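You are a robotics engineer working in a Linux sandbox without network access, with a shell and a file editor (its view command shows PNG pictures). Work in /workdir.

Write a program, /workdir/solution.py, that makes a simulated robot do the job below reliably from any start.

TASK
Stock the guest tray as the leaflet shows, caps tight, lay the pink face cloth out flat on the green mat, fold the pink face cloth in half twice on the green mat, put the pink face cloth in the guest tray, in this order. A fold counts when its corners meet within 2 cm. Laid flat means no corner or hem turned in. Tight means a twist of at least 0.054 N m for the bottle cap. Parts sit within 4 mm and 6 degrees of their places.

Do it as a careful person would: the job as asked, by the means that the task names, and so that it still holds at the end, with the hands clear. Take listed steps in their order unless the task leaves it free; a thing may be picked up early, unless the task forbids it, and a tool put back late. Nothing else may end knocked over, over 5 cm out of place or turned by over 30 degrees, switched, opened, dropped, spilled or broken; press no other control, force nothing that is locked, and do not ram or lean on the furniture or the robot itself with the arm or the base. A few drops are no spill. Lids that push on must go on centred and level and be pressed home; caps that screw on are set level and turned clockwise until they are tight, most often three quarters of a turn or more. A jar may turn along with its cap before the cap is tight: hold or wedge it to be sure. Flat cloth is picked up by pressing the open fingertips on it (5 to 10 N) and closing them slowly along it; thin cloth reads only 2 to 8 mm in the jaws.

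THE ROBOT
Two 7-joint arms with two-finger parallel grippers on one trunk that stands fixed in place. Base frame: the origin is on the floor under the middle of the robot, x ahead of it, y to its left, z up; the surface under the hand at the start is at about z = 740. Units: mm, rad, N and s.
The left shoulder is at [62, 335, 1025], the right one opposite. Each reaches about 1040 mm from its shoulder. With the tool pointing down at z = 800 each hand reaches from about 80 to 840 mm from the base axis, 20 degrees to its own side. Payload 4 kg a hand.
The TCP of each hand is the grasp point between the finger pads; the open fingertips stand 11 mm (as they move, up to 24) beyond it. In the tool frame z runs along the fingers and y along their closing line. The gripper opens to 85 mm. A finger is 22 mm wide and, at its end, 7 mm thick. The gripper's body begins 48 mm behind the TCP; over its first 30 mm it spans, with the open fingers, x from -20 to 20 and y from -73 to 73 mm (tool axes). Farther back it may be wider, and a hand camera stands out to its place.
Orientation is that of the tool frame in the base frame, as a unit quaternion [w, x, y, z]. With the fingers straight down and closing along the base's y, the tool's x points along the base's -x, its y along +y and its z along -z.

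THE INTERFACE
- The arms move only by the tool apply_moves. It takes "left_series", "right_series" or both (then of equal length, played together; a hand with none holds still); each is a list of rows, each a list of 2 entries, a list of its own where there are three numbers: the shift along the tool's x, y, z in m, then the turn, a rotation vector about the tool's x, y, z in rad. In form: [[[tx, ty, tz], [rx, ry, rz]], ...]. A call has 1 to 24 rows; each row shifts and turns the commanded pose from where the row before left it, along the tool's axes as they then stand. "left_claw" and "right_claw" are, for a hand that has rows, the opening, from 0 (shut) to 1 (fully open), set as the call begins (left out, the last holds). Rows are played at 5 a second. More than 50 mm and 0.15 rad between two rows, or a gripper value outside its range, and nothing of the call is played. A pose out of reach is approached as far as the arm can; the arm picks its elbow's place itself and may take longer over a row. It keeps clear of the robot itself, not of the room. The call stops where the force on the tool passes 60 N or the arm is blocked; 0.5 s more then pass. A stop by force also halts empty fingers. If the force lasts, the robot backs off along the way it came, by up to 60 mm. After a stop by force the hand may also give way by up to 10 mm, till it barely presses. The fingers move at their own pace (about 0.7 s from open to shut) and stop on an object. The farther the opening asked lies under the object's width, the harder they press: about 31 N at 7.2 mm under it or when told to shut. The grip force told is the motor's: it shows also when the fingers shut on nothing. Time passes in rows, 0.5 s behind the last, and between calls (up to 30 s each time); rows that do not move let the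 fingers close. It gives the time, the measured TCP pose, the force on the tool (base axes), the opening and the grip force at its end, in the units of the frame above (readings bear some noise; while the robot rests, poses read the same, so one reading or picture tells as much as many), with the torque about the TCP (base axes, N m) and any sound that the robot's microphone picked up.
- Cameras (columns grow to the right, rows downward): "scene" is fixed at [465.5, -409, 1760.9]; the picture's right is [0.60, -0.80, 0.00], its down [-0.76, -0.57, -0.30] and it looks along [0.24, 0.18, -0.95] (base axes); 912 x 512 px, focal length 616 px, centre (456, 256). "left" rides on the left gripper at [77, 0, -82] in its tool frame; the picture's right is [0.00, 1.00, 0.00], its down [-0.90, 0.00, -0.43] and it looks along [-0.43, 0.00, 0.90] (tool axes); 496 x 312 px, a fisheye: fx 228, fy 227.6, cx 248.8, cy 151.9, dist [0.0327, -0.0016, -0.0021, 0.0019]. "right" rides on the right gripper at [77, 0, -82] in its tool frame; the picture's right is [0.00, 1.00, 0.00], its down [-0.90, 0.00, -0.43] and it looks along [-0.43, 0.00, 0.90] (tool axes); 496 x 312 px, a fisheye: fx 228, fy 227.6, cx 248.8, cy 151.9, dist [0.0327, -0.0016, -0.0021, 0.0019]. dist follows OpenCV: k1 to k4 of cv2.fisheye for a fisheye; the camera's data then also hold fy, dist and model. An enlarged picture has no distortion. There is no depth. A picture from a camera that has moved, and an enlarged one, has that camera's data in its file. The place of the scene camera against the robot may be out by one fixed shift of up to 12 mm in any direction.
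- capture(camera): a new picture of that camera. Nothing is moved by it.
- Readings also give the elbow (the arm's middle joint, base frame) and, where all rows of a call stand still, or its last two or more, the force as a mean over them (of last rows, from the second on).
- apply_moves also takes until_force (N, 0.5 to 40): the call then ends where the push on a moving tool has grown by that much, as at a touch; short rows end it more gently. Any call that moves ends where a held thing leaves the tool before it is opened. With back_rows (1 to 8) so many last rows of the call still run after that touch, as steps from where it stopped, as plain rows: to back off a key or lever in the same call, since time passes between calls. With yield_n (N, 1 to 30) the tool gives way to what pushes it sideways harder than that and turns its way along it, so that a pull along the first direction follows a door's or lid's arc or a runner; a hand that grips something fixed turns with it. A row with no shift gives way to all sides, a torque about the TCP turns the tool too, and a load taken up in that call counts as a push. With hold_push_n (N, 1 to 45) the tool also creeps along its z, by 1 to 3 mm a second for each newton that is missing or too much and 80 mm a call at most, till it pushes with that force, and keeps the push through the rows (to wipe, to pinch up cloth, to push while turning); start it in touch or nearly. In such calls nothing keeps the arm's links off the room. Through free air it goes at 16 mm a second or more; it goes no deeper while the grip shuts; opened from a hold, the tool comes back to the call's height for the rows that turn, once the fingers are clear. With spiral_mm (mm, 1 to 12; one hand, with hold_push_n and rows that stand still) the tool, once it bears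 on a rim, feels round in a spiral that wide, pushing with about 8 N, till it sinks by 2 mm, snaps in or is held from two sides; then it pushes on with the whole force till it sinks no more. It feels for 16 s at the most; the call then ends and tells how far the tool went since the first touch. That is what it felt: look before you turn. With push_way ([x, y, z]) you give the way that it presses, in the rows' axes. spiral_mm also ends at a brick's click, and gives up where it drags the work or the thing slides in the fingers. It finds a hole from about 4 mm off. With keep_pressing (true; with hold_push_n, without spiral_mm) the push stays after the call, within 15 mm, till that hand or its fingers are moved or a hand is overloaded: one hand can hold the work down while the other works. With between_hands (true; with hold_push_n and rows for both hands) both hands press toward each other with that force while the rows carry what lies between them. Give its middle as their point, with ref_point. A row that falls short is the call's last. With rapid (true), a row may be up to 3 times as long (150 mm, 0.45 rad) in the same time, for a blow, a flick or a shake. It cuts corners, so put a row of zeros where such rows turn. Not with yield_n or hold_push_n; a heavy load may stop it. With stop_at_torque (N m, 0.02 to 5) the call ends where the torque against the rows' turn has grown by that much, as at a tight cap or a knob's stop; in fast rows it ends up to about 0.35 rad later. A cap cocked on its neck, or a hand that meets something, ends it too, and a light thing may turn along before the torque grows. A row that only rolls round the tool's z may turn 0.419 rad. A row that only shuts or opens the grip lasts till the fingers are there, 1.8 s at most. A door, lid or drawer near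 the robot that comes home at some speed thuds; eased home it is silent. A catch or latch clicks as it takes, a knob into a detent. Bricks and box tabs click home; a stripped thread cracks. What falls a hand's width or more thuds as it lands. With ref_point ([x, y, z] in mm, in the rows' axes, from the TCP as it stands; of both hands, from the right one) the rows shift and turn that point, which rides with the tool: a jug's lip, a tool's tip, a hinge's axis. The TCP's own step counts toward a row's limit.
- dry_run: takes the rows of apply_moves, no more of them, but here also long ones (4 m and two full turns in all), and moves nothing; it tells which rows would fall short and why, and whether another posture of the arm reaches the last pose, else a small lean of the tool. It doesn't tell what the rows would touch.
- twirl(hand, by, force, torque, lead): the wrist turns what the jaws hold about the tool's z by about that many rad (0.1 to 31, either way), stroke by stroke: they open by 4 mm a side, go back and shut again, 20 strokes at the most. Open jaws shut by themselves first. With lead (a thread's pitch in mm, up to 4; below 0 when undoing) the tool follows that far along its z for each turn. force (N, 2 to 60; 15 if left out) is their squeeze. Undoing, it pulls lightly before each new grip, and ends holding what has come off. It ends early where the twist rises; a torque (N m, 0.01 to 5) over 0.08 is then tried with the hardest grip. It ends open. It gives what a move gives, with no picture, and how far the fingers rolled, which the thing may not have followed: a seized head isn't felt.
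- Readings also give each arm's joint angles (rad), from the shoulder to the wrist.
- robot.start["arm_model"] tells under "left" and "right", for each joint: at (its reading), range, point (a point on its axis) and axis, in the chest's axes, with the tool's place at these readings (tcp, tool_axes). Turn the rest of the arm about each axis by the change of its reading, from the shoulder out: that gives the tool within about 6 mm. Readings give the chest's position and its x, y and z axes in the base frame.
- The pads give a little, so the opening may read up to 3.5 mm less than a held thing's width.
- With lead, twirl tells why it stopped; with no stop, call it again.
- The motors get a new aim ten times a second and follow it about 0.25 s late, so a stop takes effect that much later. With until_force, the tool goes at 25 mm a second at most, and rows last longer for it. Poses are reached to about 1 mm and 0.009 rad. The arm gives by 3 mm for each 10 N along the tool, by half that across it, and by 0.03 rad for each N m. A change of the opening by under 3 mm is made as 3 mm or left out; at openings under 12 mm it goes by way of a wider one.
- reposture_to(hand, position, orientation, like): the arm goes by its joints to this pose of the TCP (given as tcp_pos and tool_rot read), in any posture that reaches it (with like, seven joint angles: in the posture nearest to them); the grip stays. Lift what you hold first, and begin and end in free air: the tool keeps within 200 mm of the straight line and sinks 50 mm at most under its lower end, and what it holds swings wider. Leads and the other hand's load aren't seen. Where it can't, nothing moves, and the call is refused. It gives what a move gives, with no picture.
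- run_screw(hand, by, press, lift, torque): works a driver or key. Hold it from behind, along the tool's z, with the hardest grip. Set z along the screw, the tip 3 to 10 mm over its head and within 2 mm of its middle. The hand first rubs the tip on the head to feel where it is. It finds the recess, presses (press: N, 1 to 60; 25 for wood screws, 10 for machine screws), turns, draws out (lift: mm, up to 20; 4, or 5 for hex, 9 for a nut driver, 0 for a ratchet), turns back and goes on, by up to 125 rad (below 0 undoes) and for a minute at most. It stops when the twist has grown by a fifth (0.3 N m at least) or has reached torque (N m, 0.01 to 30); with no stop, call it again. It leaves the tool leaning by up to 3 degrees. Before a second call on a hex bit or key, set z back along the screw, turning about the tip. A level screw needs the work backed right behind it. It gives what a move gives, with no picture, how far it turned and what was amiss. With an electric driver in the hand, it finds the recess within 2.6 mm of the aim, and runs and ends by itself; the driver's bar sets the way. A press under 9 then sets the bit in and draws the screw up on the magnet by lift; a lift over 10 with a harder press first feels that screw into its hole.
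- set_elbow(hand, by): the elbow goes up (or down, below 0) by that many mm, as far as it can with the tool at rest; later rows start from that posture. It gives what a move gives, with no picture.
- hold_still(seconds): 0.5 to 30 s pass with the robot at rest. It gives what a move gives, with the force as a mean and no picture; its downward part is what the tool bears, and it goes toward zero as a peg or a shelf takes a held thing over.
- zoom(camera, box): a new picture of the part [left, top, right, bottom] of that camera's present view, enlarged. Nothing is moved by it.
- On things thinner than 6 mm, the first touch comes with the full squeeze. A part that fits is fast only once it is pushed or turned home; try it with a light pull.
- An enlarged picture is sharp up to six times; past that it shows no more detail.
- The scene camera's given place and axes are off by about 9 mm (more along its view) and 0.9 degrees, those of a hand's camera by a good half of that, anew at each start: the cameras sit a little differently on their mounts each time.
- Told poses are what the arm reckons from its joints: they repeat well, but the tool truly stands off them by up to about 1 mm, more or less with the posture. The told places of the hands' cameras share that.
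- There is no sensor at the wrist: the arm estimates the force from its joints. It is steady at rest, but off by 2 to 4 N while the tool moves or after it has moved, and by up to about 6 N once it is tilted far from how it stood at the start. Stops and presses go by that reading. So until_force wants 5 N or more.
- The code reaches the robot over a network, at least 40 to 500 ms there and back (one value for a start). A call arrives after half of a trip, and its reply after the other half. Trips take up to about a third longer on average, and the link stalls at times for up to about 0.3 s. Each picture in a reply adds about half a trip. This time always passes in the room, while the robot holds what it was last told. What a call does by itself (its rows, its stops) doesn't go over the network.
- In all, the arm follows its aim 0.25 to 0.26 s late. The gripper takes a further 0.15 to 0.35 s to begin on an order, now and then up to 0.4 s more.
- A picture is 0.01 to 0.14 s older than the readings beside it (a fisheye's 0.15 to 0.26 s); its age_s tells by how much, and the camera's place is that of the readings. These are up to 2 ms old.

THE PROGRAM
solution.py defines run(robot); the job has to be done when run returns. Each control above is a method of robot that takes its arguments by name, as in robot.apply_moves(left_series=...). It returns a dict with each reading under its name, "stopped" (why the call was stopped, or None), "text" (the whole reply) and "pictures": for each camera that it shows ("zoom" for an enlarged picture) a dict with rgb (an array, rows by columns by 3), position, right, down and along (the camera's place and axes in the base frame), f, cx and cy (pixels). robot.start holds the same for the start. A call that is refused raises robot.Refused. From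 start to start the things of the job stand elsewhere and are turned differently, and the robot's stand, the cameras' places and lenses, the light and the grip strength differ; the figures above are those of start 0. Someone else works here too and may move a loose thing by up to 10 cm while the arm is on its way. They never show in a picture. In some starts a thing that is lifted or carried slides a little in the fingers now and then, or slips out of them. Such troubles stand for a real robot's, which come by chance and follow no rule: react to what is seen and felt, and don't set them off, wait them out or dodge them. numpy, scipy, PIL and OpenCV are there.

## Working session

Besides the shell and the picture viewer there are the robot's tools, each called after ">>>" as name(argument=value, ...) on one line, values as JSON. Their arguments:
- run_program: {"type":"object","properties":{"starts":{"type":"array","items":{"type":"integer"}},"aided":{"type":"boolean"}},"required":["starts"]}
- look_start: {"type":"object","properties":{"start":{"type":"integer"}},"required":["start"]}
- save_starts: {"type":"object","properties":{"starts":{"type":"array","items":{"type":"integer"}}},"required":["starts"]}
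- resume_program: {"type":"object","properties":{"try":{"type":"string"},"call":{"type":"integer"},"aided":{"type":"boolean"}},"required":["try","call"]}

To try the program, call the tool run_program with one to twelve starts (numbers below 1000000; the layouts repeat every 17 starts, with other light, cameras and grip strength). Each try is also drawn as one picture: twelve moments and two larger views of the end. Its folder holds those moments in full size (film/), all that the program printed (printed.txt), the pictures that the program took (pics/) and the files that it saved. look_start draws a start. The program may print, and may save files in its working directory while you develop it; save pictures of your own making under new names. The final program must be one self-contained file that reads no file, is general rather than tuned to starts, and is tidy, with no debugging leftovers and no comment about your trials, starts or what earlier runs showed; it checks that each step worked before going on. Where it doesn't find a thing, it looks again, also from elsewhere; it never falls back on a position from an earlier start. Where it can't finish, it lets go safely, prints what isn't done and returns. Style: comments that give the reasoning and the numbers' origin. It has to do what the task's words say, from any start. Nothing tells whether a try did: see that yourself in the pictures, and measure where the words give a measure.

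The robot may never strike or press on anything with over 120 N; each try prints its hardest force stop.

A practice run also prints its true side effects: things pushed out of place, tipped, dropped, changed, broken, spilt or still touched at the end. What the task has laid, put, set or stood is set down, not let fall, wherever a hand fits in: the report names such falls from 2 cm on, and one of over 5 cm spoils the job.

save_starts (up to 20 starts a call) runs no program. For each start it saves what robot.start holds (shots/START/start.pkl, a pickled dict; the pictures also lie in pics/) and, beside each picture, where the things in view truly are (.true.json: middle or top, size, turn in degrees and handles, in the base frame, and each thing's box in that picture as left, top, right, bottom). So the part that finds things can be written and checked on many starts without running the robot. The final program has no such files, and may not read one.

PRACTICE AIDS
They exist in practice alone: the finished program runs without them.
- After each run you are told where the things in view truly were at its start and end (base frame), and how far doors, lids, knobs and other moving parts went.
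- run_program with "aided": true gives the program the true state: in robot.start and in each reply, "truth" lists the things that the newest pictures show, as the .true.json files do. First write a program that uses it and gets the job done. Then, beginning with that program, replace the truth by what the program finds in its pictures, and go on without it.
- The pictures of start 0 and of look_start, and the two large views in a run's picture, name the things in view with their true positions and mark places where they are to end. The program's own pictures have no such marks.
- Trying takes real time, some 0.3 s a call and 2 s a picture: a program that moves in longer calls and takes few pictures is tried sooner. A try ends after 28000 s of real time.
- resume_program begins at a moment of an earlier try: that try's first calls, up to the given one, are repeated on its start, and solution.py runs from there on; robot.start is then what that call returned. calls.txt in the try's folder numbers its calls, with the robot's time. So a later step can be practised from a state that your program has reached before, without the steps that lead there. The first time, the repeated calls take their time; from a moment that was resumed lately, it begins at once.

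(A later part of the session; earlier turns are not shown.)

```bash
cd /workdir; cat dev/m1_motion.py dev/m6_run.py dev/m9_dev.py
```

```text
"""Stocks the guest tray, then lays the pink face cloth flat, folds it twice and puts it in the tray.

The right hand's camera finds everything. It is calibrated on the spot, because a bottle has less
than a millimetre of play in its well. Each step ends with a look, which decides whether to go on
or to do it again.

Lengths are in mm and angles in degrees, all in the base frame.
"""
import cv2
import numpy as np
from scipy import ndimage
from scipy.optimize import least_squares
from scipy.spatial.transform import Rotation

# ---------------------------------------------------------------- geometry

HANDS = ('left', 'right')
TABLE = 740.0       # the counter's height, as the task gives it; contacts are felt, not assumed
SHOULDER = {'left': np.array([60.0, 330.0, 1025.0]), 'right': np.array([60.0, -330.0, 1025.0])}
TIP = 24.0          # the shut fingertips stand this far beyond the TCP
WRIST = 309.5       # wrist centre behind the TCP, from arm_model
REACH = (290.0, 718.0)  # shoulder to wrist; the links allow 244 to 735, the ends are kept spare


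def unit(v):
    return np.asarray(v, float) / (np.linalg.norm(v) + 1e-12)


def way(angle):
    return np.array([np.cos(np.radians(angle)), np.sin(np.radians(angle))])


def heading(v):
    return float(np.degrees(np.arctan2(v[1], v[0])))


def wrap(angle, period=360.0):
    return (angle + period / 2) % period - period / 2


def perp(v):
    """The vector turned a quarter turn anticlockwise."""
    return np.array([-v[1], v[0]])


def spin(angle):
    return np.column_stack([way(angle), perp(way(angle))])


def dist(a, b):
    return float(np.linalg.norm(np.asarray(a, float) - b))


def pose(xy, z, yaw, lean=(0.0, 0.0)):
    """A hand's pose as six numbers that can be blended linearly.

    xy and z place the shut fingertips. yaw is the heading of the camera's side of the hand; it
    is never wrapped, so a blend cannot cross the wrist's end stop, which lies where the camera
    points back along the arm. lean tips the fingers from straight down toward its direction.
    """
    return np.array([xy[0], xy[1], z, yaw, lean[0], lean[1]], float)


def shifted(p, xy=(0.0, 0.0), z=0.0):
    return p + np.array([xy[0], xy[1], z, 0.0, 0.0, 0.0])


def axes(p):
    lean = Rotation.from_rotvec(np.radians([p[5], -p[4], 0.0])).as_matrix()
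    c, s = way(p[3])
    return lean @ np.array([[c, s, 0.0], [s, -c, 0.0], [0.0, 0.0, -1.0]])


def tcp(p):
    return p[:3] - TIP * axes(p)[:, 2]


def pose_of(position, matrix, near_yaw):
    z = matrix[:, 2]
    lean = unit(z[:2]) * np.degrees(np.arctan2(np.hypot(z[0], z[1]), -z[2]))
    upright = Rotation.from_rotvec(np.radians([-lean[1], lean[0], 0.0])).as_matrix() @ matrix
    tip = position + TIP * z
    return pose(tip, tip[2], near_yaw + wrap(heading(upright[:, 0]) - near_yaw), lean)


def tip_rise(opening):
    """How far the tips draw back as the jaws open: they swing on 57 mm links, 13 mm in all."""
    return 56.9 - np.sqrt(57.15 ** 2 - (opening / 2 - 5.2) ** 2)


def touching(p, opening):
    """The pose moved so that the lowest edges of the open fingertips are where its point was."""
    x, _, z = axes(p).T
    return p + np.append(z * tip_rise(opening) + x * 11 * np.clip(x[2] / 0.1, -1, 1), np.zeros(3))


def hand_balls(p, opening):
    """Balls (centres, radii) that wrap the hand, measured from pictures of it."""
    half = opening / 2
    balls = [(0, 0, -75, 30), (84, 0, -98, 22), (55, 0, -115, 15),      # palm, camera, its stalk
             (-40, 0, -92, 22), (-40, 0, -118, 22), (0, 0, -310, 55)]   # box on the back, wrist
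    balls += [(0, 0, z, 41) for z in range(-115, -290, -40)]
    for side in (-1, 1):
        balls += [(0, side * (half + 3), 10 - tip_rise(opening), 12),
                  (0, side * (half + 8), -15 - tip_rise(opening), 16),
                  (0, side * (30 + 0.5 * half), -52, 25), (0, side * 42, -82, 25),
                  (57, side * 24, -152, 28)]                            # sensor head
    balls = np.array(balls, float)
    return tcp(p) + balls[:, :3] @ axes(p).T, balls[:, 3]


def hand_gap(a, b, opening=40.0):
    (ca, ra), (cb, rb) = hand_balls(a, opening), hand_balls(b, opening)
    return float((np.linalg.norm(ca[:, None] - cb, axis=2) - ra[:, None] - rb).min())


def arm_heading(hand, p):
    return heading(p[:2] - SHOULDER[hand][:2])


def wrist(p):
    return p[:3] - (TIP + WRIST) * axes(p)[:, 2]


def stretch(hand, p):
    return dist(wrist(p), SHOULDER[hand])


def arm_gap(left, right):
    """How far, seen from above, either wrist keeps from the line of the other arm."""
    gaps = []
    for own, other, shoulder in ((left, right, SHOULDER['right']), (right, left, SHOULDER['left'])):
        arm, point = (wrist(other) - shoulder)[:2], (wrist(own) - shoulder)[:2]
        gaps.append(dist(point, arm * np.clip(point @ arm / (arm @ arm), 0, 1)))
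    return min(gaps)


def reachable(hand, p):
    return (REACH[0] <= stretch(hand, p) <= REACH[1]
            and abs(p[3] - arm_heading(hand, p)) <= 150)    # the wrist's stop is at 175


def leaned(hand, p):
    """The pose, leaning outward along the arm just as much as its reach asks."""
    p = p.copy()
    for _ in range(70):
        if stretch(hand, p) <= REACH[1]:
            break
        p[4:] += way(arm_heading(hand, p))
    return p


# ---------------------------------------------------------------- moving

class Trouble(Exception):
    """A step cannot be done; the text tells which."""


class Arms:
    """Plays absolute poses as the relative rows that apply_moves takes."""

    ROW_TIME, ROW_SHIFT, ROW_TURN, ROWS = 0.2, 48.0, 0.145, 24   # just inside the limits

    def __init__(self, robot):
        self.robot = robot
        self.now = robot.start
        self.aim = {h: pose((0, 0), 0, self.wrist_yaw(h)) for h in HANDS}
        self.aim = {h: self.measured(h) for h in HANDS}
        self.adrift = set()     # hands whose commanded pose is only roughly known after a contact
        self.wall = (way(-90), 590.0)   # normal and offset; taken to be close until it is seen
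        self.topped = None      # where the right elbow was when it was last raised

    def wrist_yaw(self, hand):
        """The yaw to within a fraction of a turn, from the last joint, to fix its winding."""
        last = np.degrees(self.now[hand + '_joint angles'][6])
        return arm_heading(hand, self.now[hand + '_tcp_pos']) + (last if hand == 'right' else -last)

    def measured(self, hand):
        w, x, y, z = self.now[hand + '_tool_rot']
        return pose_of(np.array(self.now[hand + '_tcp_pos'], float),
                       Rotation.from_quat([x, y, z, w]).as_matrix(), self.aim[hand][3])

    def width(self, hand):
        return self.now[hand + '_gripper_width']

    def force(self, hand):
        return np.array(self.now.get(hand + '_mean force', self.now[hand + '_force']), float)

    def call(self, name, **args):
        self.now = getattr(self.robot, name)(**args)
        trace(self, name, args)  #DEV
        return self.now

    def resync(self, hand):
        self.aim[hand] = self.measured(hand)

    def mind_elbow(self, goal):
        """Raises the right elbow if the next move might take it to the wall, of which the arm knows nothing.

        The elbow is 72 thick. It drifts to the right by 0.8 for each degree of an anticlockwise
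        roll, and follows the hand by about half.
        """
        normal, offset = self.wall
        step, elbow = goal - self.aim['right'], self.now['right_elbow']
        drift = (0.9 * max(step[3], 0) + 0.6 * max(normal @ step[:2], 0)
                 + 0.15 * np.linalg.norm(step[:3]) + dist(step[4:], 0))
        if offset - normal @ elbow[:2] < 100 + drift and (self.topped is None or dist(elbow, self.topped) > 25):
            self.topped = self.call('set_elbow', hand='right', by=150)['right_elbow']

    def play(self, tracks, opening=None, **options):
        """Plays lists of poses, one a row. Returns why the motion ended early, or None."""
        count = len(next(iter(tracks.values())))
        calls = -(-count // self.ROWS)
        if 'right' in tracks:
            yaws = [self.aim['right'][3]] + [p[3] for p in tracks['right']]
            calls = max(calls, int(np.ceil(np.maximum(np.diff(yaws), 0).sum() / 95)))
        for part in np.array_split(np.arange(count), calls):
            args = dict(options)
            if 'right' in tracks and not options:
                self.mind_elbow(tracks['right'][part[-1]])
            for hand, track in tracks.items():
                rows, last = [], self.aim[hand]
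                for p in (track[i] for i in part):
                    turn = Rotation.from_matrix(axes(last).T @ axes(p)).as_rotvec()
                    shift = axes(last).T @ (tcp(p) - tcp(last)) / 1000
                    rows.append([shift.tolist(), turn.tolist()])
                    last = p
                args[hand + '_series'] = rows
                if opening is not None:
                    args[hand + '_claw'] = min(1.0, opening / 85.0)
            reply = self.call('apply_moves', **args)
            short = any(dist(self.measured(h)[:4], track[part[-1]][:4]) > 5 for h, track in tracks.items())
            cut = reply['stopped'] or ('out of reach' if short and 'out of reach' in reply['text'] else None)
            for hand, track in tracks.items():
                self.aim[hand] = track[part[-1]].copy()
                pushed = bool(cut) or 'hold_push_n' in options or 'yield_n' in options
                moved = dist(track[0][:3], track[part[-1]][:3]) > 5
                if pushed or (hand in self.adrift and moved):
                    self.resync(hand)
                    (self.adrift.add if pushed else self.adrift.discard)(hand)
            if cut:
                return cut
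        return None

    def glide(self, paths, speed=220.0, opening=None, **options):
        """Moves hands together through their waypoints, easing in and out."""
        knots = {h: np.vstack([self.aim[h], np.atleast_2d(path)]) for h, path in paths.items()}
        legs = np.full(len(next(iter(knots.values()))) - 1, 1e-6)       # rows for each leg
        for k in knots.values():
            for i, (a, b) in enumerate(zip(k[:-1], k[1:])):
                turn = np.radians(np.hypot(b[3] - a[3], dist(a[4:], b[4:])))
                shift = dist(a[:3], b[:3])
                legs[i] = max(legs[i], shift / (speed * self.ROW_TIME), turn / self.ROW_TURN,
                              (shift + TIP * turn) / self.ROW_SHIFT)
        marks = np.concatenate([[0.0], np.cumsum(legs)])
        count = int(np.ceil(marks[-1])) + (2 if marks[-1] > 1 else 0)
        while True:
            pace = np.minimum(1.0, np.minimum(np.arange(count) + 1, count - np.arange(count)) / 2.5)
            at = np.cumsum(pace) / pace.sum() * marks[-1]
            tracks = {h: np.column_stack([np.interp(at, marks, k[:, i]) for i in range(6)])
                      for h, k in knots.items()}
            if all(self.fits(self.aim[h], track) for h, track in tracks.items()):
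                return self.play(tracks, opening, **options)
            count += 1

    def fits(self, last, track):
        for p in track:
            turn = Rotation.from_matrix(axes(last).T @ axes(p)).magnitude()
            if turn > self.ROW_TURN + 0.003 or dist(tcp(p), tcp(last)) > self.ROW_SHIFT + 1:
                return False
            last = p
        return True

    def go(self, hand, path, speed=220.0, opening=None, **options):
        return self.glide({hand: path}, speed, opening, **options)

    def stay(self, hands, rows=1, opening=None, **options):
        """Rows without motion: for the fingers, a press, or a steady force reading."""
        return self.play({h: [self.aim[h]] * rows for h in hands}, opening, **options)

    def screw(self, hand, by, press, step=8.0, **options):
        """Turns a hand clockwise about its own axis under a steady press. Returns why it stopped, or None.

        Steps of more than about 8 degrees a row would be made up by swinging the elbow.
        """
        count = int(np.ceil(by / step))
        for part in np.array_split(np.arange(count), -(-count // self.ROWS)):
            rows = [[[0, 0, 0], [0, 0, np.radians(by) / count]]] * len(part)
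            reply = self.call('apply_moves', **{hand + '_series': rows}, **options,
                              hold_push_n=press, keep_pressing=True)
            self.aim[hand][3] -= by * len(part) / count / (2 if reply['stopped'] else 1)
            self.resync(hand)
            if reply['stopped']:
                return reply['stopped']
        return None


# ---------------------------------------------------------------- the job

STEPS = {'stock': 'stocking the tray', 'flat': 'laying the cloth flat',
         'fold': 'folding the cloth', 'stow': 'putting the cloth in the tray'}


def let_go_safely(worker):
    """Lowers whatever a hand still holds till it bears, opens, and lifts the hand clear."""
    arms = worker.arms
    for hand in HANDS:
        arms.resync(hand)
        if arms.now[hand + '_grip_force'] > 5 and arms.width(hand) > 0.5:
            arms.go(hand, shifted(arms.aim[hand], z=TABLE + 10 - arms.aim[hand][2]), 25, until_force=6)
        arms.stay([hand], 3, opening=arms.width(hand) + 15)
        arms.go(hand, leaned(hand, shifted(arms.aim[hand], z=max(Worker.OVER + 40 - arms.aim[hand][2], 0))), 100)


def run(robot):
    worker = Folder(robot)
    try:
        worker.survey()
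        worker.stock()
        try:
            worker.do_cloth()
        except (Trouble, robot.Refused) as trouble:
            # The work on the cloth can begin anew from however it lies.
            print(f'Starting again on the cloth: {trouble}.')
            let_go_safely(worker)
            worker.do_cloth()
        worker.check_stock()
        worker.park('right')
        print('Done.')
    except (Trouble, robot.Refused) as trouble:
        undone = [text for step, text in STEPS.items() if step not in worker.done]
        print(f'Stopped: {trouble}. Not done: {", ".join(undone) or "the last check"}.')
        let_go_safely(worker)

# ---------------------------------------------------------------- development only
import time
T0 = time.time(); LIMIT = [1700]
def log(*a):
    def f(x):
        if isinstance(x, np.ndarray): return str(np.round(x, 1).tolist())
        if isinstance(x, float): return f'{x:.2f}'
        return str(x)
    open('log.txt', 'a').write(' '.join(f(x) for x in a) + '\n')
def trace(s, name, args):
    r = s.now
    if r['clock'] > LIMIT[0]: LIMIT[0] += 25; raise Trouble('time limit of development')
    extra = [l[:170] for l in r['text'].split('\n') if not l.startswith(('left_', 'right_', 'chest', 'clock', 'left joints', 'right joints', 'stops so far', 'hardest press'))]
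    hs = [h for h in HANDS if h + '_series' in args or args.get('hand') == h] or ['right']
    opt = {k: v for k, v in args.items() if 'series' not in k and 'claw' not in k and k != 'hand'}
    for h in hs:
        open('trace.txt', 'a').write(f"[{time.time()-T0:.0f}/{r['clock']}] {name[:5]} {h[0]} {np.round(s.measured(h),1).tolist()} F {r[h+'_force']} Tz {r[h+'_torque'][2]} w {r[h+'_gripper_width']} {r[h+'_grip_force']} E {np.round(r[h+'_elbow']).astype(int).tolist()} {opt or ''} {extra if extra and h==hs[0] else ''}\n")
    if extra: log('  !', r['clock'], extra)
def truth(r, name):
    return [t for t in r.get('truth', []) if t['name'] == name]
_sc = []
def peek(robot, p=(630, -115, 760), half=220, tag=''):
    if not _sc: _sc.append(robot.start.get('pictures', {}).get('scene') or robot.capture(camera='scene')['pictures']['scene'])
    c = _sc[0]
    d = np.array(p, float) - c['position']; z = d @ c['along']
    u = c['cx'] + c['f'] * (d @ c['right']) / z; v = c['cy'] + c['f'] * (d @ c['down']) / z; k = c['f'] * half / z
    r = robot.zoom(camera='scene', box=[int(max(0, u - k)), int(max(0, v - k * .8)), int(min(912, u + k)), int(min(512, v + k * .8))])
    for t in truth(r, 'pink face cloth'):
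        log('cloth', tag, t['own_corners'], t['top_z'], t['lies_open'])
        return np.array(t['own_corners'])
TRUTH = {}
CLOTH = []
def note_truth(r):
    TRUTH.clear()
    for t in r.get('truth', []): TRUTH.setdefault(t['name'], []).append(t)
    for t in truth(r, 'pink face cloth') if CLOTH else []: log('  true', t['own_corners'], t['top_z'], t['lies_open'])
_n = [0]
def draw(plan, tag, lines=(), dots=(), text=''):
    k = max(1, int(round(480 / plan.rgb.shape[0])))
    im = np.clip(plan.rgb * (130 / max(30, plan.grey[plan.seen].mean() if plan.seen.any() else 30)), 0, 255).astype(np.uint8)
    im = cv2.resize(im, None, fx=k, fy=k)
    px = lambda p: np.round((plan.index(p) + .5) * k - .5).astype(np.int32)
    cols = [(0, 255, 255), (255, 255, 0), (255, 0, 0), (0, 0, 255)]
    for i, l in enumerate(lines): cv2.polylines(im, [px(np.array(l))], True, cols[i % 4], 1)
    for i, ds in enumerate(dots):
        for d in ds: cv2.circle(im, tuple(px(d[:2]).tolist()), 4 + 2 * i, cols[(i + 1) % 4], 1)
    im = np.ascontiguousarray(im.transpose(1, 0, 2)[::-1, ::-1])
    _n[0] += 1
    cv2.putText(im, f'{_n[0]} {tag} {text}', (3, 26), 0, .45, (255, 255, 255), 1)
    cv2.imwrite(f'v{_n[0]:03d}_{tag}.png', im[..., ::-1])
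def true_corners():
    return np.array(TRUTH['pink face cloth'][0]['own_corners']) if 'pink face cloth' in TRUTH else np.zeros((4, 3))
def keep(shape, tag='k'):
    import pickle
    pickle.dump((dict(shape.plan.view.picture), shape.plan.view.place, shape.plan.view.axes, shape.plan.origin, shape.plan.rgb.shape, shape.plan.z, true_corners()), open(f'{tag}{_n[0]:03d}.pkl', 'wb'))
def spy(w):
    if 'truth' not in w.arms.now and 'truth' not in w.arms.robot.start: return np.zeros((4, 3))
    if not _sc: _sc.append(w.arms.robot.capture(camera='scene')['pictures']['scene'])
    c = _sc[0]
    d = np.array((*w.room.bed, 760), float) - c['position']; z = d @ c['along']
    u = c['cx'] + c['f'] * (d @ c['right']) / z; v = c['cy'] + c['f'] * (d @ c['down']) / z; k = c['f'] * 230 / z
    note_truth(w.arms.robot.zoom(camera='scene', box=[int(max(0, u - k)), int(max(0, v - k * .9)), int(min(912, u + k)), int(min(512, v + k * .9))]))
    return true_corners()
def show(w, shape):
    c = true_corners()
    hems = shape.hems()
    draw(shape.plan, 'cloth', [shape.outline] + [[a.xy, b.xy] for _, a, b in hems[:1]], [[k.xy for k in shape.corners()], c], ' '.join(f'{h[0]:.2f}' for h in hems[:4])); keep(shape)
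    if c.any():
        c = c[np.argsort(c[:, 2])]; d = np.linalg.norm(c[:, None, :2] - c[:, :2], axis=2)
        log('C', w.arms.now['clock'], np.round(c[0]), np.round(c[1:] - c[0]), 'spread', d.max())
def mark(w, tag, shape=None):
    import pickle
    log('MARK', tag, w.arms.now['clock'])
    a = w.arms
    st = dict(room={k: (('T', v.middle, v.yaw) if isinstance(v, Tray) else v) for k, v in w.room.__dict__.items()}, fix=w.eyes.fix, aim=a.aim, adrift=a.adrift, wall=a.wall, topped=a.topped,
              seated=w.seated, capped=w.capped, home=w.tray_home and (w.tray_home.middle, w.tray_home.yaw), clock=a.now['clock'], outline=shape and shape.outline[::3], z=shape and shape.plan.z)
    if st['room']['heap'] is not None: st['room']['heap'] = st['room']['heap'][::4]
    pickle.dump(st, open(f"mark_{tag}_{a.now['clock']:.0f}.pkl", 'wb'))
def revive(robot):
    import pickle, base64, types
    sts = pickle.loads(base64.b64decode(STATES))
    st = min(sts, key=lambda s: abs(s['clock'] - robot.start['clock']) + dist(tcp(s['aim']['right']), robot.start['right_tcp_pos']))
    w = Folder(robot); a = w.arms
    w.room.__dict__.update({k: (Tray(v[1], v[2]) if isinstance(v, tuple) and isinstance(v[0], str) else v) for k, v in st['room'].items()})
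    w.eyes.fix, a.aim, a.adrift, a.wall, a.topped, w.seated, w.capped = (st[k] for k in ('fix', 'aim', 'adrift', 'wall', 'topped', 'seated', 'capped'))
    w.tray_home = st['home'] and Tray(*st['home'])
    log('revived', st['clock'], robot.start['clock'])
    return w, (None if st['outline'] is None else Shape(types.SimpleNamespace(z=st['z']), st['outline']))
ORD = []
def rel(w, stage, shape):
    c = true_corners()
    if not c.any(): return
    if stage == 0:
        box = shape.box(w.ahead()); ORD[:] = [int(np.argmin(np.linalg.norm(c[:, :2] - box[i], axis=1))) for i in (2, 3, 0, 1)]; return
    c = c[ORD]; lead = getattr(w, 'lead', 90) if stage == 3 else 90; F = np.column_stack([way(lead), way(lead - 90)])
    d = np.linalg.norm(c[:, None, :2] - c[:, :2], axis=2)
    if stage == 1: log('X F1 L', (c[1] - c[0])[:2], 'R', (c[2] - c[3])[:2])
    else: log('X', stage, np.round((c[1:, :2] - c[0, :2]) @ F).astype(int).tolist(), 'z', (c[:, 2] - 740).astype(int).tolist(), 'spread', round(d.max()))
```

```bash
cd /workdir; cat dev/m2_vision.py dev/m2b_find.py
```

```text
# ---------------------------------------------------------------- pictures

CAMERA_AT = np.array([77.0, 0.0, -82.0])    # a hand's camera in the tool frame


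class View:
    """A picture with its camera. fix is the mount's error: a shift and a turn in camera axes."""

    def __init__(self, picture, fix):
        self.picture = picture
        self.rgb = picture['rgb']
        told = np.column_stack([picture['right'], picture['down'], picture['along']])
        self.place = np.asarray(picture['position'], float) + told @ fix[:3]
        self.axes = told @ Rotation.from_rotvec(np.radians(fix[3:])).as_matrix()
        self.focal = np.array([picture['f'], picture.get('fy', picture['f'])])
        self.centre = np.array([picture['cx'], picture['cy']]) - 0.5    # pixel 0 spans 0 to 1
        self.fisheye = picture.get('model') == 'fisheye'

    def bend(self, angle):
        k, t = self.picture['dist'], angle ** 2
        return angle * (1 + t * (k[0] + t * (k[1] + t * (k[2] + t * k[3]))))

    def pixel(self, points):
        d = (np.asarray(points, float) - self.place) @ self.axes
        if self.fisheye:
            r = np.hypot(d[..., 0], d[..., 1]) + 1e-9
            scale = self.bend(np.minimum(np.arctan2(r, d[..., 2]), 1.5)) / r
        else:
            scale = 1 / np.maximum(d[..., 2], 1e-3)
        return self.centre + self.focal * d[..., :2] * scale[..., None]

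    def ray(self, pixels):
        d = (np.asarray(pixels, float) - self.centre) / self.focal
        if self.fisheye:
            r = np.hypot(d[..., 0], d[..., 1]) + 1e-9
            angle = r.copy()
            for _ in range(6):
                angle = angle + (r - self.bend(angle))
            d = d * (np.tan(angle) / r)[..., None]
        return np.concatenate([d, np.ones_like(d[..., :1])], -1) @ self.axes.T

    def ground(self, pixels, z):
        """Where the pixels' rays meet the level z."""
        ray = self.ray(pixels)
        return self.place[:2] + ray[..., :2] * ((z - self.place[2]) / ray[..., 2:])

    def lifted(self, xy, seen_at, truly_at):
        """Where points that were mapped at one level lie if they truly are at another."""
        share = (self.place[2] - truly_at) / (self.place[2] - seen_at)
        return self.place[:2] + (np.asarray(xy) - self.place[:2]) * share

    def sample(self, points, image=None):
        uv = self.pixel(points).astype(np.float32)
        flat = uv.reshape(len(uv), -1, 2)
        out = cv2.remap(self.rgb if image is None else image, flat, None, cv2.INTER_LINEAR)
        return out.reshape(uv.shape[:-1] + out.shape[2:])


def at_level(xy, z):
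    xy = np.asarray(xy, float)
    return np.concatenate([xy, np.broadcast_to(z, xy.shape[:-1])[..., None]], -1)


def chroma(rgb):
    """log(red / green) and log(blue / green): these change little with light and shade."""
    logs = np.log(rgb.astype(np.float32) + 4)
    return logs[..., 0] - logs[..., 1], logs[..., 2] - logs[..., 1]


class Plan:
    """A view redrawn as seen from straight above, true for things at the level z."""

    def __init__(self, view, middle, half, z, step=1.0):
        self.view, self.z, self.step = view, z, step
        self.origin = np.asarray(middle[:2], float) - half
        count = int(2 * half / step) + 1
        self.grid = self.origin + step * np.stack(np.meshgrid(*[np.arange(count)] * 2), -1)
        points = at_level(self.grid, z)
        self.rgb = view.sample(points)
        self.seen = view.sample(points, np.full(view.rgb.shape[:2], 255, np.uint8)) == 255
        smooth = cv2.GaussianBlur(self.rgb.astype(np.float32), (0, 0), 0.9)
        self.grey = smooth.mean(2)
        self.red, self.blue = chroma(smooth)
        # Wood, tray, orange and greys all lie on one line in chroma; across it the pink cloth
        # reads about +0.32 and the green mat about -0.35.
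        self.rosy = self.red + 0.6 * self.blue
        self.warm = self.red - self.blue    # along that line: greys 0, wood 0.3, the tray 0.75
        self.lit = self.seen & (self.grey > 0.25 * np.median(self.grey[self.seen], overwrite_input=True)
                                if self.seen.any() else False)

    def index(self, xy):
        return (np.asarray(xy, float) - self.origin) / self.step

    def value(self, image, xy):
        ij = self.index(xy)
        return ndimage.map_coordinates(image.astype(np.float32), [ij[..., 1], ij[..., 0]], order=1)

    def tidy(self, mask, size):
        """Removes specks, then fills cracks, of about this size."""
        k = cv2.getStructuringElement(cv2.MORPH_ELLIPSE, (int(size / self.step) | 1,) * 2)
        mask = cv2.morphologyEx(mask.astype(np.uint8), cv2.MORPH_OPEN, k)
        return cv2.morphologyEx(mask, cv2.MORPH_CLOSE, k) > 0

    def outlines(self, mask, least):
        """The outlines of the mask's patches of at least this area, the largest first."""
        found = cv2.findContours(mask.astype(np.uint8), cv2.RETR_EXTERNAL, cv2.CHAIN_APPROX_NONE)[0]
        lines = [self.origin + self.step * c[:, 0].astype(float) for c in found]
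        return sorted((c for c in lines if area(c) >= least), key=area, reverse=True)

    def pink(self):
        sure = self.tidy(self.lit & (self.rosy > 0.16) & (self.blue > -0.3), 7)
        if not sure.any():
            return sure
        # The white balance follows what fills the picture, so the cut follows the cloth's own hue.
        cut = np.median(self.rosy[sure]) - 0.17
        near = ndimage.binary_dilation(sure, iterations=int(10 / self.step))
        bright = self.grey > 0.3 * np.percentile(self.grey[sure], 75)      # the black fingers may be tinged too
        return self.tidy(self.lit & near & bright & (self.rosy > cut) & (self.blue > -0.35), 2)

    def green(self):
        return self.tidy(self.lit & (self.rosy < -0.15) & (self.red < -0.06) & (self.blue < 0.05), 3)


def area(outline):
    return abs(cv2.contourArea(np.asarray(outline, np.float32)))


def evened(outline):
    """The outline anticlockwise, lightly smoothed, with a point every millimetre."""
    if cv2.contourArea(outline.astype(np.float32), True) < 0:
        outline = outline[::-1]
    ring = ndimage.gaussian_filter1d(outline, 1.0, axis=0, mode='wrap')
    ring = np.vstack([ring, ring[:1]])
    along = np.concatenate([[0], np.cumsum(np.linalg.norm(np.diff(ring, axis=0), axis=1))])
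    at = np.arange(0, along[-1] - 0.5)
    return np.column_stack([np.interp(at, along, ring[:, i]) for i in (0, 1)])


class Eyes:
    """Takes pictures and keeps each camera's mounting error."""

    def __init__(self, arms):
        self.arms = arms
        self.fix = {camera: np.zeros(6) for camera in HANDS}
        self.models = {}

    def capture(self, camera):
        reply = self.arms.robot.capture(camera=camera)
        note_truth(reply)  #DEV
        self.models[camera] = reply['pictures'][camera]
        return View(self.models[camera], self.fix[camera])

    def lens(self, camera):
        """The camera's whole view as it now stands, for aiming an enlargement; no picture."""
        if camera not in self.models:
            return self.capture(camera)
        p = self.arms.measured(camera)
        own = axes(p) @ np.array([[0, -0.902, -0.431], [1, 0, 0], [0, -0.431, 0.902]])
        return View(dict(self.models[camera], position=tcp(p) + axes(p) @ CAMERA_AT,
                         right=own[:, 0], down=own[:, 1], along=own[:, 2]), self.fix[camera])

    def close_up(self, camera, middle, half, z):
        """An enlarged picture that takes in the disc of this radius."""
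        lens = self.lens(camera)
        ring = lens.pixel(at_level(middle[:2] + half * way(np.arange(0, 360, 15)).T, z))
        size = lens.rgb.shape[1::-1]
        low = np.clip(ring.min(0), 0, np.subtract(size, 24))
        high = np.clip(ring.max(0), low + 24, size)
        reply = self.arms.robot.zoom(camera=camera, box=[int(v) for v in (*low, *high)])
        note_truth(reply)  #DEV
        return View(reply['pictures']['zoom'], self.fix[camera])


def vantage(xy, height, yaw, lean):
    """A pose that puts a hand's camera this high straight above a point."""
    p = pose(xy, 0, yaw, lean * way(yaw))
    p[:3] += at_level(xy, TABLE + height) - (tcp(p) + axes(p) @ CAMERA_AT)
    return p


# ---------------------------------------------------------------- round things

def tones(rgb, blur):
    """Log brightness and the two chromas as channels, weighted so that their edges count alike."""
    smooth = cv2.GaussianBlur(rgb.astype(np.float32), (0, 0), blur)
    red, blue = chroma(smooth)
    return np.dstack([0.5 * np.log(smooth.mean(2) + 4), 1.5 * red, blue])


def rim_score(plan, radius):
    """For each cell, how clear an edge runs round it at this radius, from 0 to 1."""
    tone = tones(plan.rgb, 0.8 / plan.step)
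    gy, gx = np.gradient(tone, plan.step, axis=(0, 1))
    total = np.zeros(tone.shape[:2], np.float32)
    angles = np.arange(0, 360, 15)
    for c, s in way(angles).T:
        across = np.linalg.norm(gx * c + gy * s, axis=2)
        along = np.linalg.norm(gy * c - gx * s, axis=2)
        edge = np.clip((across - along) / 0.05, 0, 1).astype(np.float32) * plan.seen
        shift = np.float32([[1, 0, -c * radius / plan.step], [0, 1, -s * radius / plan.step]])
        total += cv2.warpAffine(edge, shift, total.shape[::-1])
    return total / len(angles)


def fit_circle(view, guess, z, radius, slack=2.5):
    """A level circle's middle, from the edge found along 72 spokes, and the share that agree."""
    spokes = way(np.arange(0, 360, 5)).T
    middle = np.asarray(guess, float)
    for reach in (slack, 1.5):
        radii = radius + np.arange(-reach - 1, reach + 1.01, 0.1)
        strip = view.sample(at_level(middle + spokes[:, None] * radii[:, None], z))
        tone = tones(cv2.GaussianBlur(strip.astype(np.float32), (0, 0), 2.5, sigmaY=0.5), 0.5)
        slope = np.linalg.norm(np.gradient(tone, 0.1, axis=1), axis=2)[:, 10:-10]
        found = middle + spokes * radii[10:-10][slope.argmax(1)][:, None]
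        weight = np.clip(slope.max(1) / 0.08, 0, 1)
        fit = least_squares(lambda c: np.append((np.linalg.norm(found - c[:2], axis=1) - c[2]) * weight,
                                                2 * (c[2] - radius)),
                            [*middle, radius], loss='cauchy', f_scale=0.3)
        middle = fit.x[:2]
    miss = np.abs(np.linalg.norm(found - middle, axis=1) - fit.x[2])
    fit_circle.radius = fit.x[2]  #DEV
    return middle, float(np.mean((miss < 0.6) & (weight > 0.3)))


# ---------------------------------------------------------------- the tray and its parts

# The tray as measured in pictures of it; its x points away from the end with the wells.
TRAY_HALF = np.array([130.0, 93.0])
RIM, BLOCK, FLOOR = TABLE + 20, TABLE + 15, TABLE + 5   # rim's top, wells' top, every bottom
INSIDE, INSIDE_HALF = np.array([34.0, 0.0]), np.array([89.0, 86.0])     # the open part
# The leaflet's plan: orange shampoo in the small end well, blue lotion next, soap in the big one.
# The radii are those halfway down the wells' 1 mm chamfers.
WELLS = {'shampoo': ((-92.0, 59.0), 15.75), 'lotion': ((-92.0, 7.0), 15.75), 'soap': ((-92.0, -53.0), 22.75)}
# Each part: its diameter and height, and the radius of the disc on its top by which it is found
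# (a bottle's white seal, the soap's green label).
PARTS = {'shampoo': (30.0, 70.0, 6.7), 'lotion': (30.0, 70.0, 6.7),
         'soap': (44.0, 24.0, 12.7), 'cap': (23.0, 17.0, 10.9)}


class Tray:
    def __init__(self, middle, yaw):
        self.middle, self.yaw = np.asarray(middle, float), float(yaw)

    def at(self, local):
        return self.middle + np.asarray(local, float) @ spin(self.yaw).T

    def local(self, xy):
        return (np.asarray(xy, float) - self.middle) @ spin(self.yaw)

    def well(self, kind):
        return self.at(WELLS[kind][0])

    def corners(self):
        return self.at(TRAY_HALF * [(1, 1), (-1, 1), (-1, -1), (1, -1)])

    def outside(self, xy):
        """The distance beyond the rim; below zero within it."""
        over = np.abs(self.local(xy)) - TRAY_HALF
        return np.linalg.norm(np.maximum(over, 0), axis=-1) + np.minimum(over.max(-1), 0)


def find_tray(view, around, half=420.0):
    """The tray's outline, good to a few mm but not yet which end is which, and its score."""
    plan = Plan(view, around, half, RIM - 4, 4.0)
    ground = plan.lit & (np.abs(plan.rosy) < 0.13)
    if ground.sum() < 2000:
        return None, 0.0
    # The tray is about 0.4 warmer than the counter, which fills most of any wide picture; the
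    # yellow shirt is warmer still. What is hidden counts neither way.
    warm = plan.warm - np.median(plan.warm[ground & (plan.warm > np.percentile(plan.warm[ground], 30))])
    vote = np.where(plan.lit, np.where((warm > 0.15) & (plan.rosy < 0.13) & (plan.rosy > -0.2), 1.0, -1.0), 0.0)
    vote = np.pad(vote.astype(np.float32), 48)
    cells = 4.0 * np.stack(np.meshgrid(*[np.arange(-48, 49)] * 2), -1)
    best = (0.0, None)
    for yaw in range(0, 180, 3):
        beyond = Tray((0, 0), yaw).outside(cells)
        inner, outer = beyond < 0, (beyond >= 0) & (beyond < 24)
        stencil = (inner / inner.sum() - outer / outer.sum()).astype(np.float32) / 2
        score = cv2.matchTemplate(vote, stencil, cv2.TM_CCORR)
        if score.max() > best[0]:
            best = (float(score.max()), Tray(plan.grid[np.unravel_index(score.argmax(), score.shape)], yaw))
    return best[1], best[0]


def fit_rim(view, tray):
    """Snaps the tray's outline to where its colour ends. Returns it and the share that agree."""
    spots, normals = [], []
    for axis, side in ((0, 1), (0, -1), (1, 1), (1, -1)):
        normal = side * np.eye(2)[axis]
        for t in np.linspace(-0.9, 0.9, 30):
            spots.append((normal + t * np.eye(2)[1 - axis]) * TRAY_HALF)
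            normals.append(normal)
    spots, normals = np.array(spots), np.array(normals)
    for reach in (12.0, 4.0):
        out = normals @ spin(tray.yaw).T
        # A side that faces the camera ends at its foot, any other at its top.
        level = np.where(((view.place[:2] - tray.at(spots)) * out).sum(1) > 0, TABLE, RIM - 1)
        steps = np.arange(-reach - 3, reach + 3.01, 0.25)
        line = tray.at(spots)[:, None] + out[:, None] * steps[:, None]
        strip = view.sample(at_level(line, level[:, None])).astype(np.float32)
        red, blue = chroma(cv2.GaussianBlur(strip, (0, 0), 4, sigmaY=0.6))
        # The rim is 0.25 or more warmer than what lies beyond it; steps further in must not count.
        warm = np.minimum(red - blue, (red - blue)[:, -6:].mean(1, keepdims=True) + 0.25)
        drop = -np.gradient(warm, 0.25, axis=1)[:, 12:-12]
        found = line[np.arange(len(line)), 12 + drop.argmax(1)]
        weight = np.clip(drop.max(1) / 0.05, 0, 1)
        fit = least_squares(lambda t: ((Tray(t[:2], t[2]).local(found) - spots) * normals).sum(1) * weight,
                            [*tray.middle, tray.yaw], loss='cauchy', f_scale=1.0)
        tray = Tray(fit.x[:2], fit.x[2])
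    return tray, float(np.mean((np.abs(fit.fun) < 2.5) & (weight > 0.5)))


def find_circle(view, guess, z, radius, within):
    """The clearest circle of this size near the guess, or None."""
    plan = Plan(view, guess, radius + within + 3, z, 0.5)
    score = rim_score(plan, radius) * (np.linalg.norm(plan.grid - guess, axis=2) <= within)
    if score.max() < 0.5:
        return None
    best = ndimage.gaussian_filter(score, 1.5)
    middle, agree = fit_circle(view, plan.grid[np.unravel_index(best.argmax(), best.shape)], z, radius)
    return middle if agree > 0.5 else None


def find_well(view, guess, radius, within):
    """A well's middle, or None. Both edges of the chamfer are fitted: one alone misleads by 0.7 mm."""
    rough = find_circle(view, guess, BLOCK, radius, within)
    if rough is None:
        return None
    plan = Plan(view, rough, radius + 5, BLOCK, 0.125)
    slope = np.linalg.norm(np.gradient(np.log(plan.grey + 4), plan.step), axis=0)
    edge = np.log(ndimage.gaussian_filter(slope, 0.7) + 0.03)
    edge -= ndimage.gaussian_filter(edge, 0.5 / plan.step)      # thin lines count, shadows do not
    spokes = way(np.arange(0, 360, 5)).T
    shifts = np.stack(np.meshgrid(*[np.arange(-2.4, 2.41, 0.12)] * 2), -1).reshape(-1, 2)
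    scores = []
    for r in radius + np.arange(-0.45, 1.0, 0.15):      # wells differ in their play
        rings = np.vstack([rough + spokes * (r + 0.5), view.lifted(rough + spokes * (r - 0.5), BLOCK - 1, BLOCK)])
        scores.append(plan.value(edge, rings + shifts[:, None]).sum(1))
    find_well.r = radius - 0.45 + 0.15 * np.max(scores, 1).argmax()  #DEV
    return rough + shifts[np.max(scores, 0).argmax()]


def find_parts(view, kind, around, half, z=None):
    """Where parts of this kind stand upright, the clearest first."""
    _, height, radius = PARTS[kind]
    z = FLOOR + height if z is None else z
    plan = Plan(view, around, half, z, 0.5 if half < 60 else 0.8)
    score = ndimage.gaussian_filter(rim_score(plan, radius), 0.6 / plan.step)
    peaks = (score == ndimage.maximum_filter(score, int(radius / plan.step))) & (score > 0.6)
    spokes = way(np.arange(0, 360, 10)).T
    found = []
    for guess in plan.grid[peaks][np.argsort(-score[peaks])][:40]:
        (red, blue, grey), (red_out, blue_out, grey_out) = (
            [plan.value(channel, guess + r * spokes) for channel in (plan.red, plan.blue, plan.grey)]
            for r in (0.75 * radius, radius + 3))
        red, blue, grey = np.median(red), np.median(blue), np.median(grey)
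        plain = abs(red) < 0.2 and abs(blue) < 0.27
        if kind == 'lotion':
            fits = plain and np.mean((red_out < red - 0.2) & (blue_out > blue + 0.12)) > 0.35
        elif kind == 'shampoo':
            fits = plain and np.mean((red_out > red + 0.35) & (blue_out < blue - 0.75)) > 0.35
        elif kind == 'soap':
            fits = np.mean((red_out > red + 0.12) & (blue_out > blue + 0.1) & (grey_out > 1.3 * grey)) > 0.7
        else:
            bottle = (blue_out > blue + 0.12) | (red_out > red + 0.45)
            fits = (plain and grey < np.median(plan.grey[plan.seen]) and red - blue < 0.22
                    and (z > RIM + 20 or bottle.mean() < 0.3))
        if fits:
            middle, agree = fit_circle(view, guess, z, radius)
            if agree > 0.6 and all(dist(middle, other) > 2 * radius for other in found):
                found.append(middle)
    return found


def find_label(sightings, kind):
    """The heading of a standing bottle's label, or None. It is 140 degrees wide and 22 to 46 up.

    sightings are views from all round, each with the bottle's place as that view shows it.
    """
    around = np.arange(360.0)
    steps, counts = np.zeros(360), np.zeros(360)
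    for view, xy in sightings:
        wall = np.array([at_level(xy + PARTS['lotion'][0] / 2 * way(around).T, TABLE + z) for z in range(25, 45)])
        # White stands out in the colour that the bottle lacks; the upper quartile skips the print.
        white = np.log(np.percentile(view.sample(wall)[..., 0 if kind == 'lotion' else 2], 75, axis=0) + 4)
        facing = np.abs(wrap(around - heading(view.place[:2] - xy))) < 50
        steps += facing * (np.roll(white, -3) - np.roll(white, 3))
        counts += facing
    steps = ndimage.gaussian_filter1d(steps / np.maximum(counts, 1), 2.0, mode='wrap')
    score = np.roll(steps, 70) - np.roll(steps, -70)
    if score.max() < 0.35:
        return None
    # Each edge is placed by itself; their mean is free of any error in the label's width.
    near = score.argmax() + np.arange(-14, 15)
    edges = [np.maximum(sign * steps[(near - sign * 70) % 360], 0) ** 3 for sign in (1, -1)]
    return float(np.mean([near @ edge / edge.sum() for edge in edges if edge.max() > 0.15 ** 3]) % 360)


def find_lettering(view, xy):
    """The heading, to within a half turn, of the white word on the soap's label."""
    _, height, radius = PARTS['soap']
    plan = Plan(view, xy, radius, FLOOR + height, 0.2)
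    disc = np.linalg.norm(plan.grid - xy, axis=2) < radius - 1.5
    ink = disc & (plan.grey > np.percentile(plan.grey[disc], [50, 98]).mean())
    return heading(fit_line(plan.grid[ink], way(0))[1]) - 1.6     # the letters' ink slants by this much


def border(points, facing, spread):
    """The straight side of a patch that faces about this way, as (normal, offset)."""
    sides = []
    for angle in np.arange(facing - spread, facing + spread + 0.1, 0.5):
        reach = points @ way(angle)
        offset = np.percentile(reach, 99.8)
        sides.append((np.sum(reach > offset - 8), angle, offset))
    _, angle, offset = max(sides)
    return way(angle), offset
```

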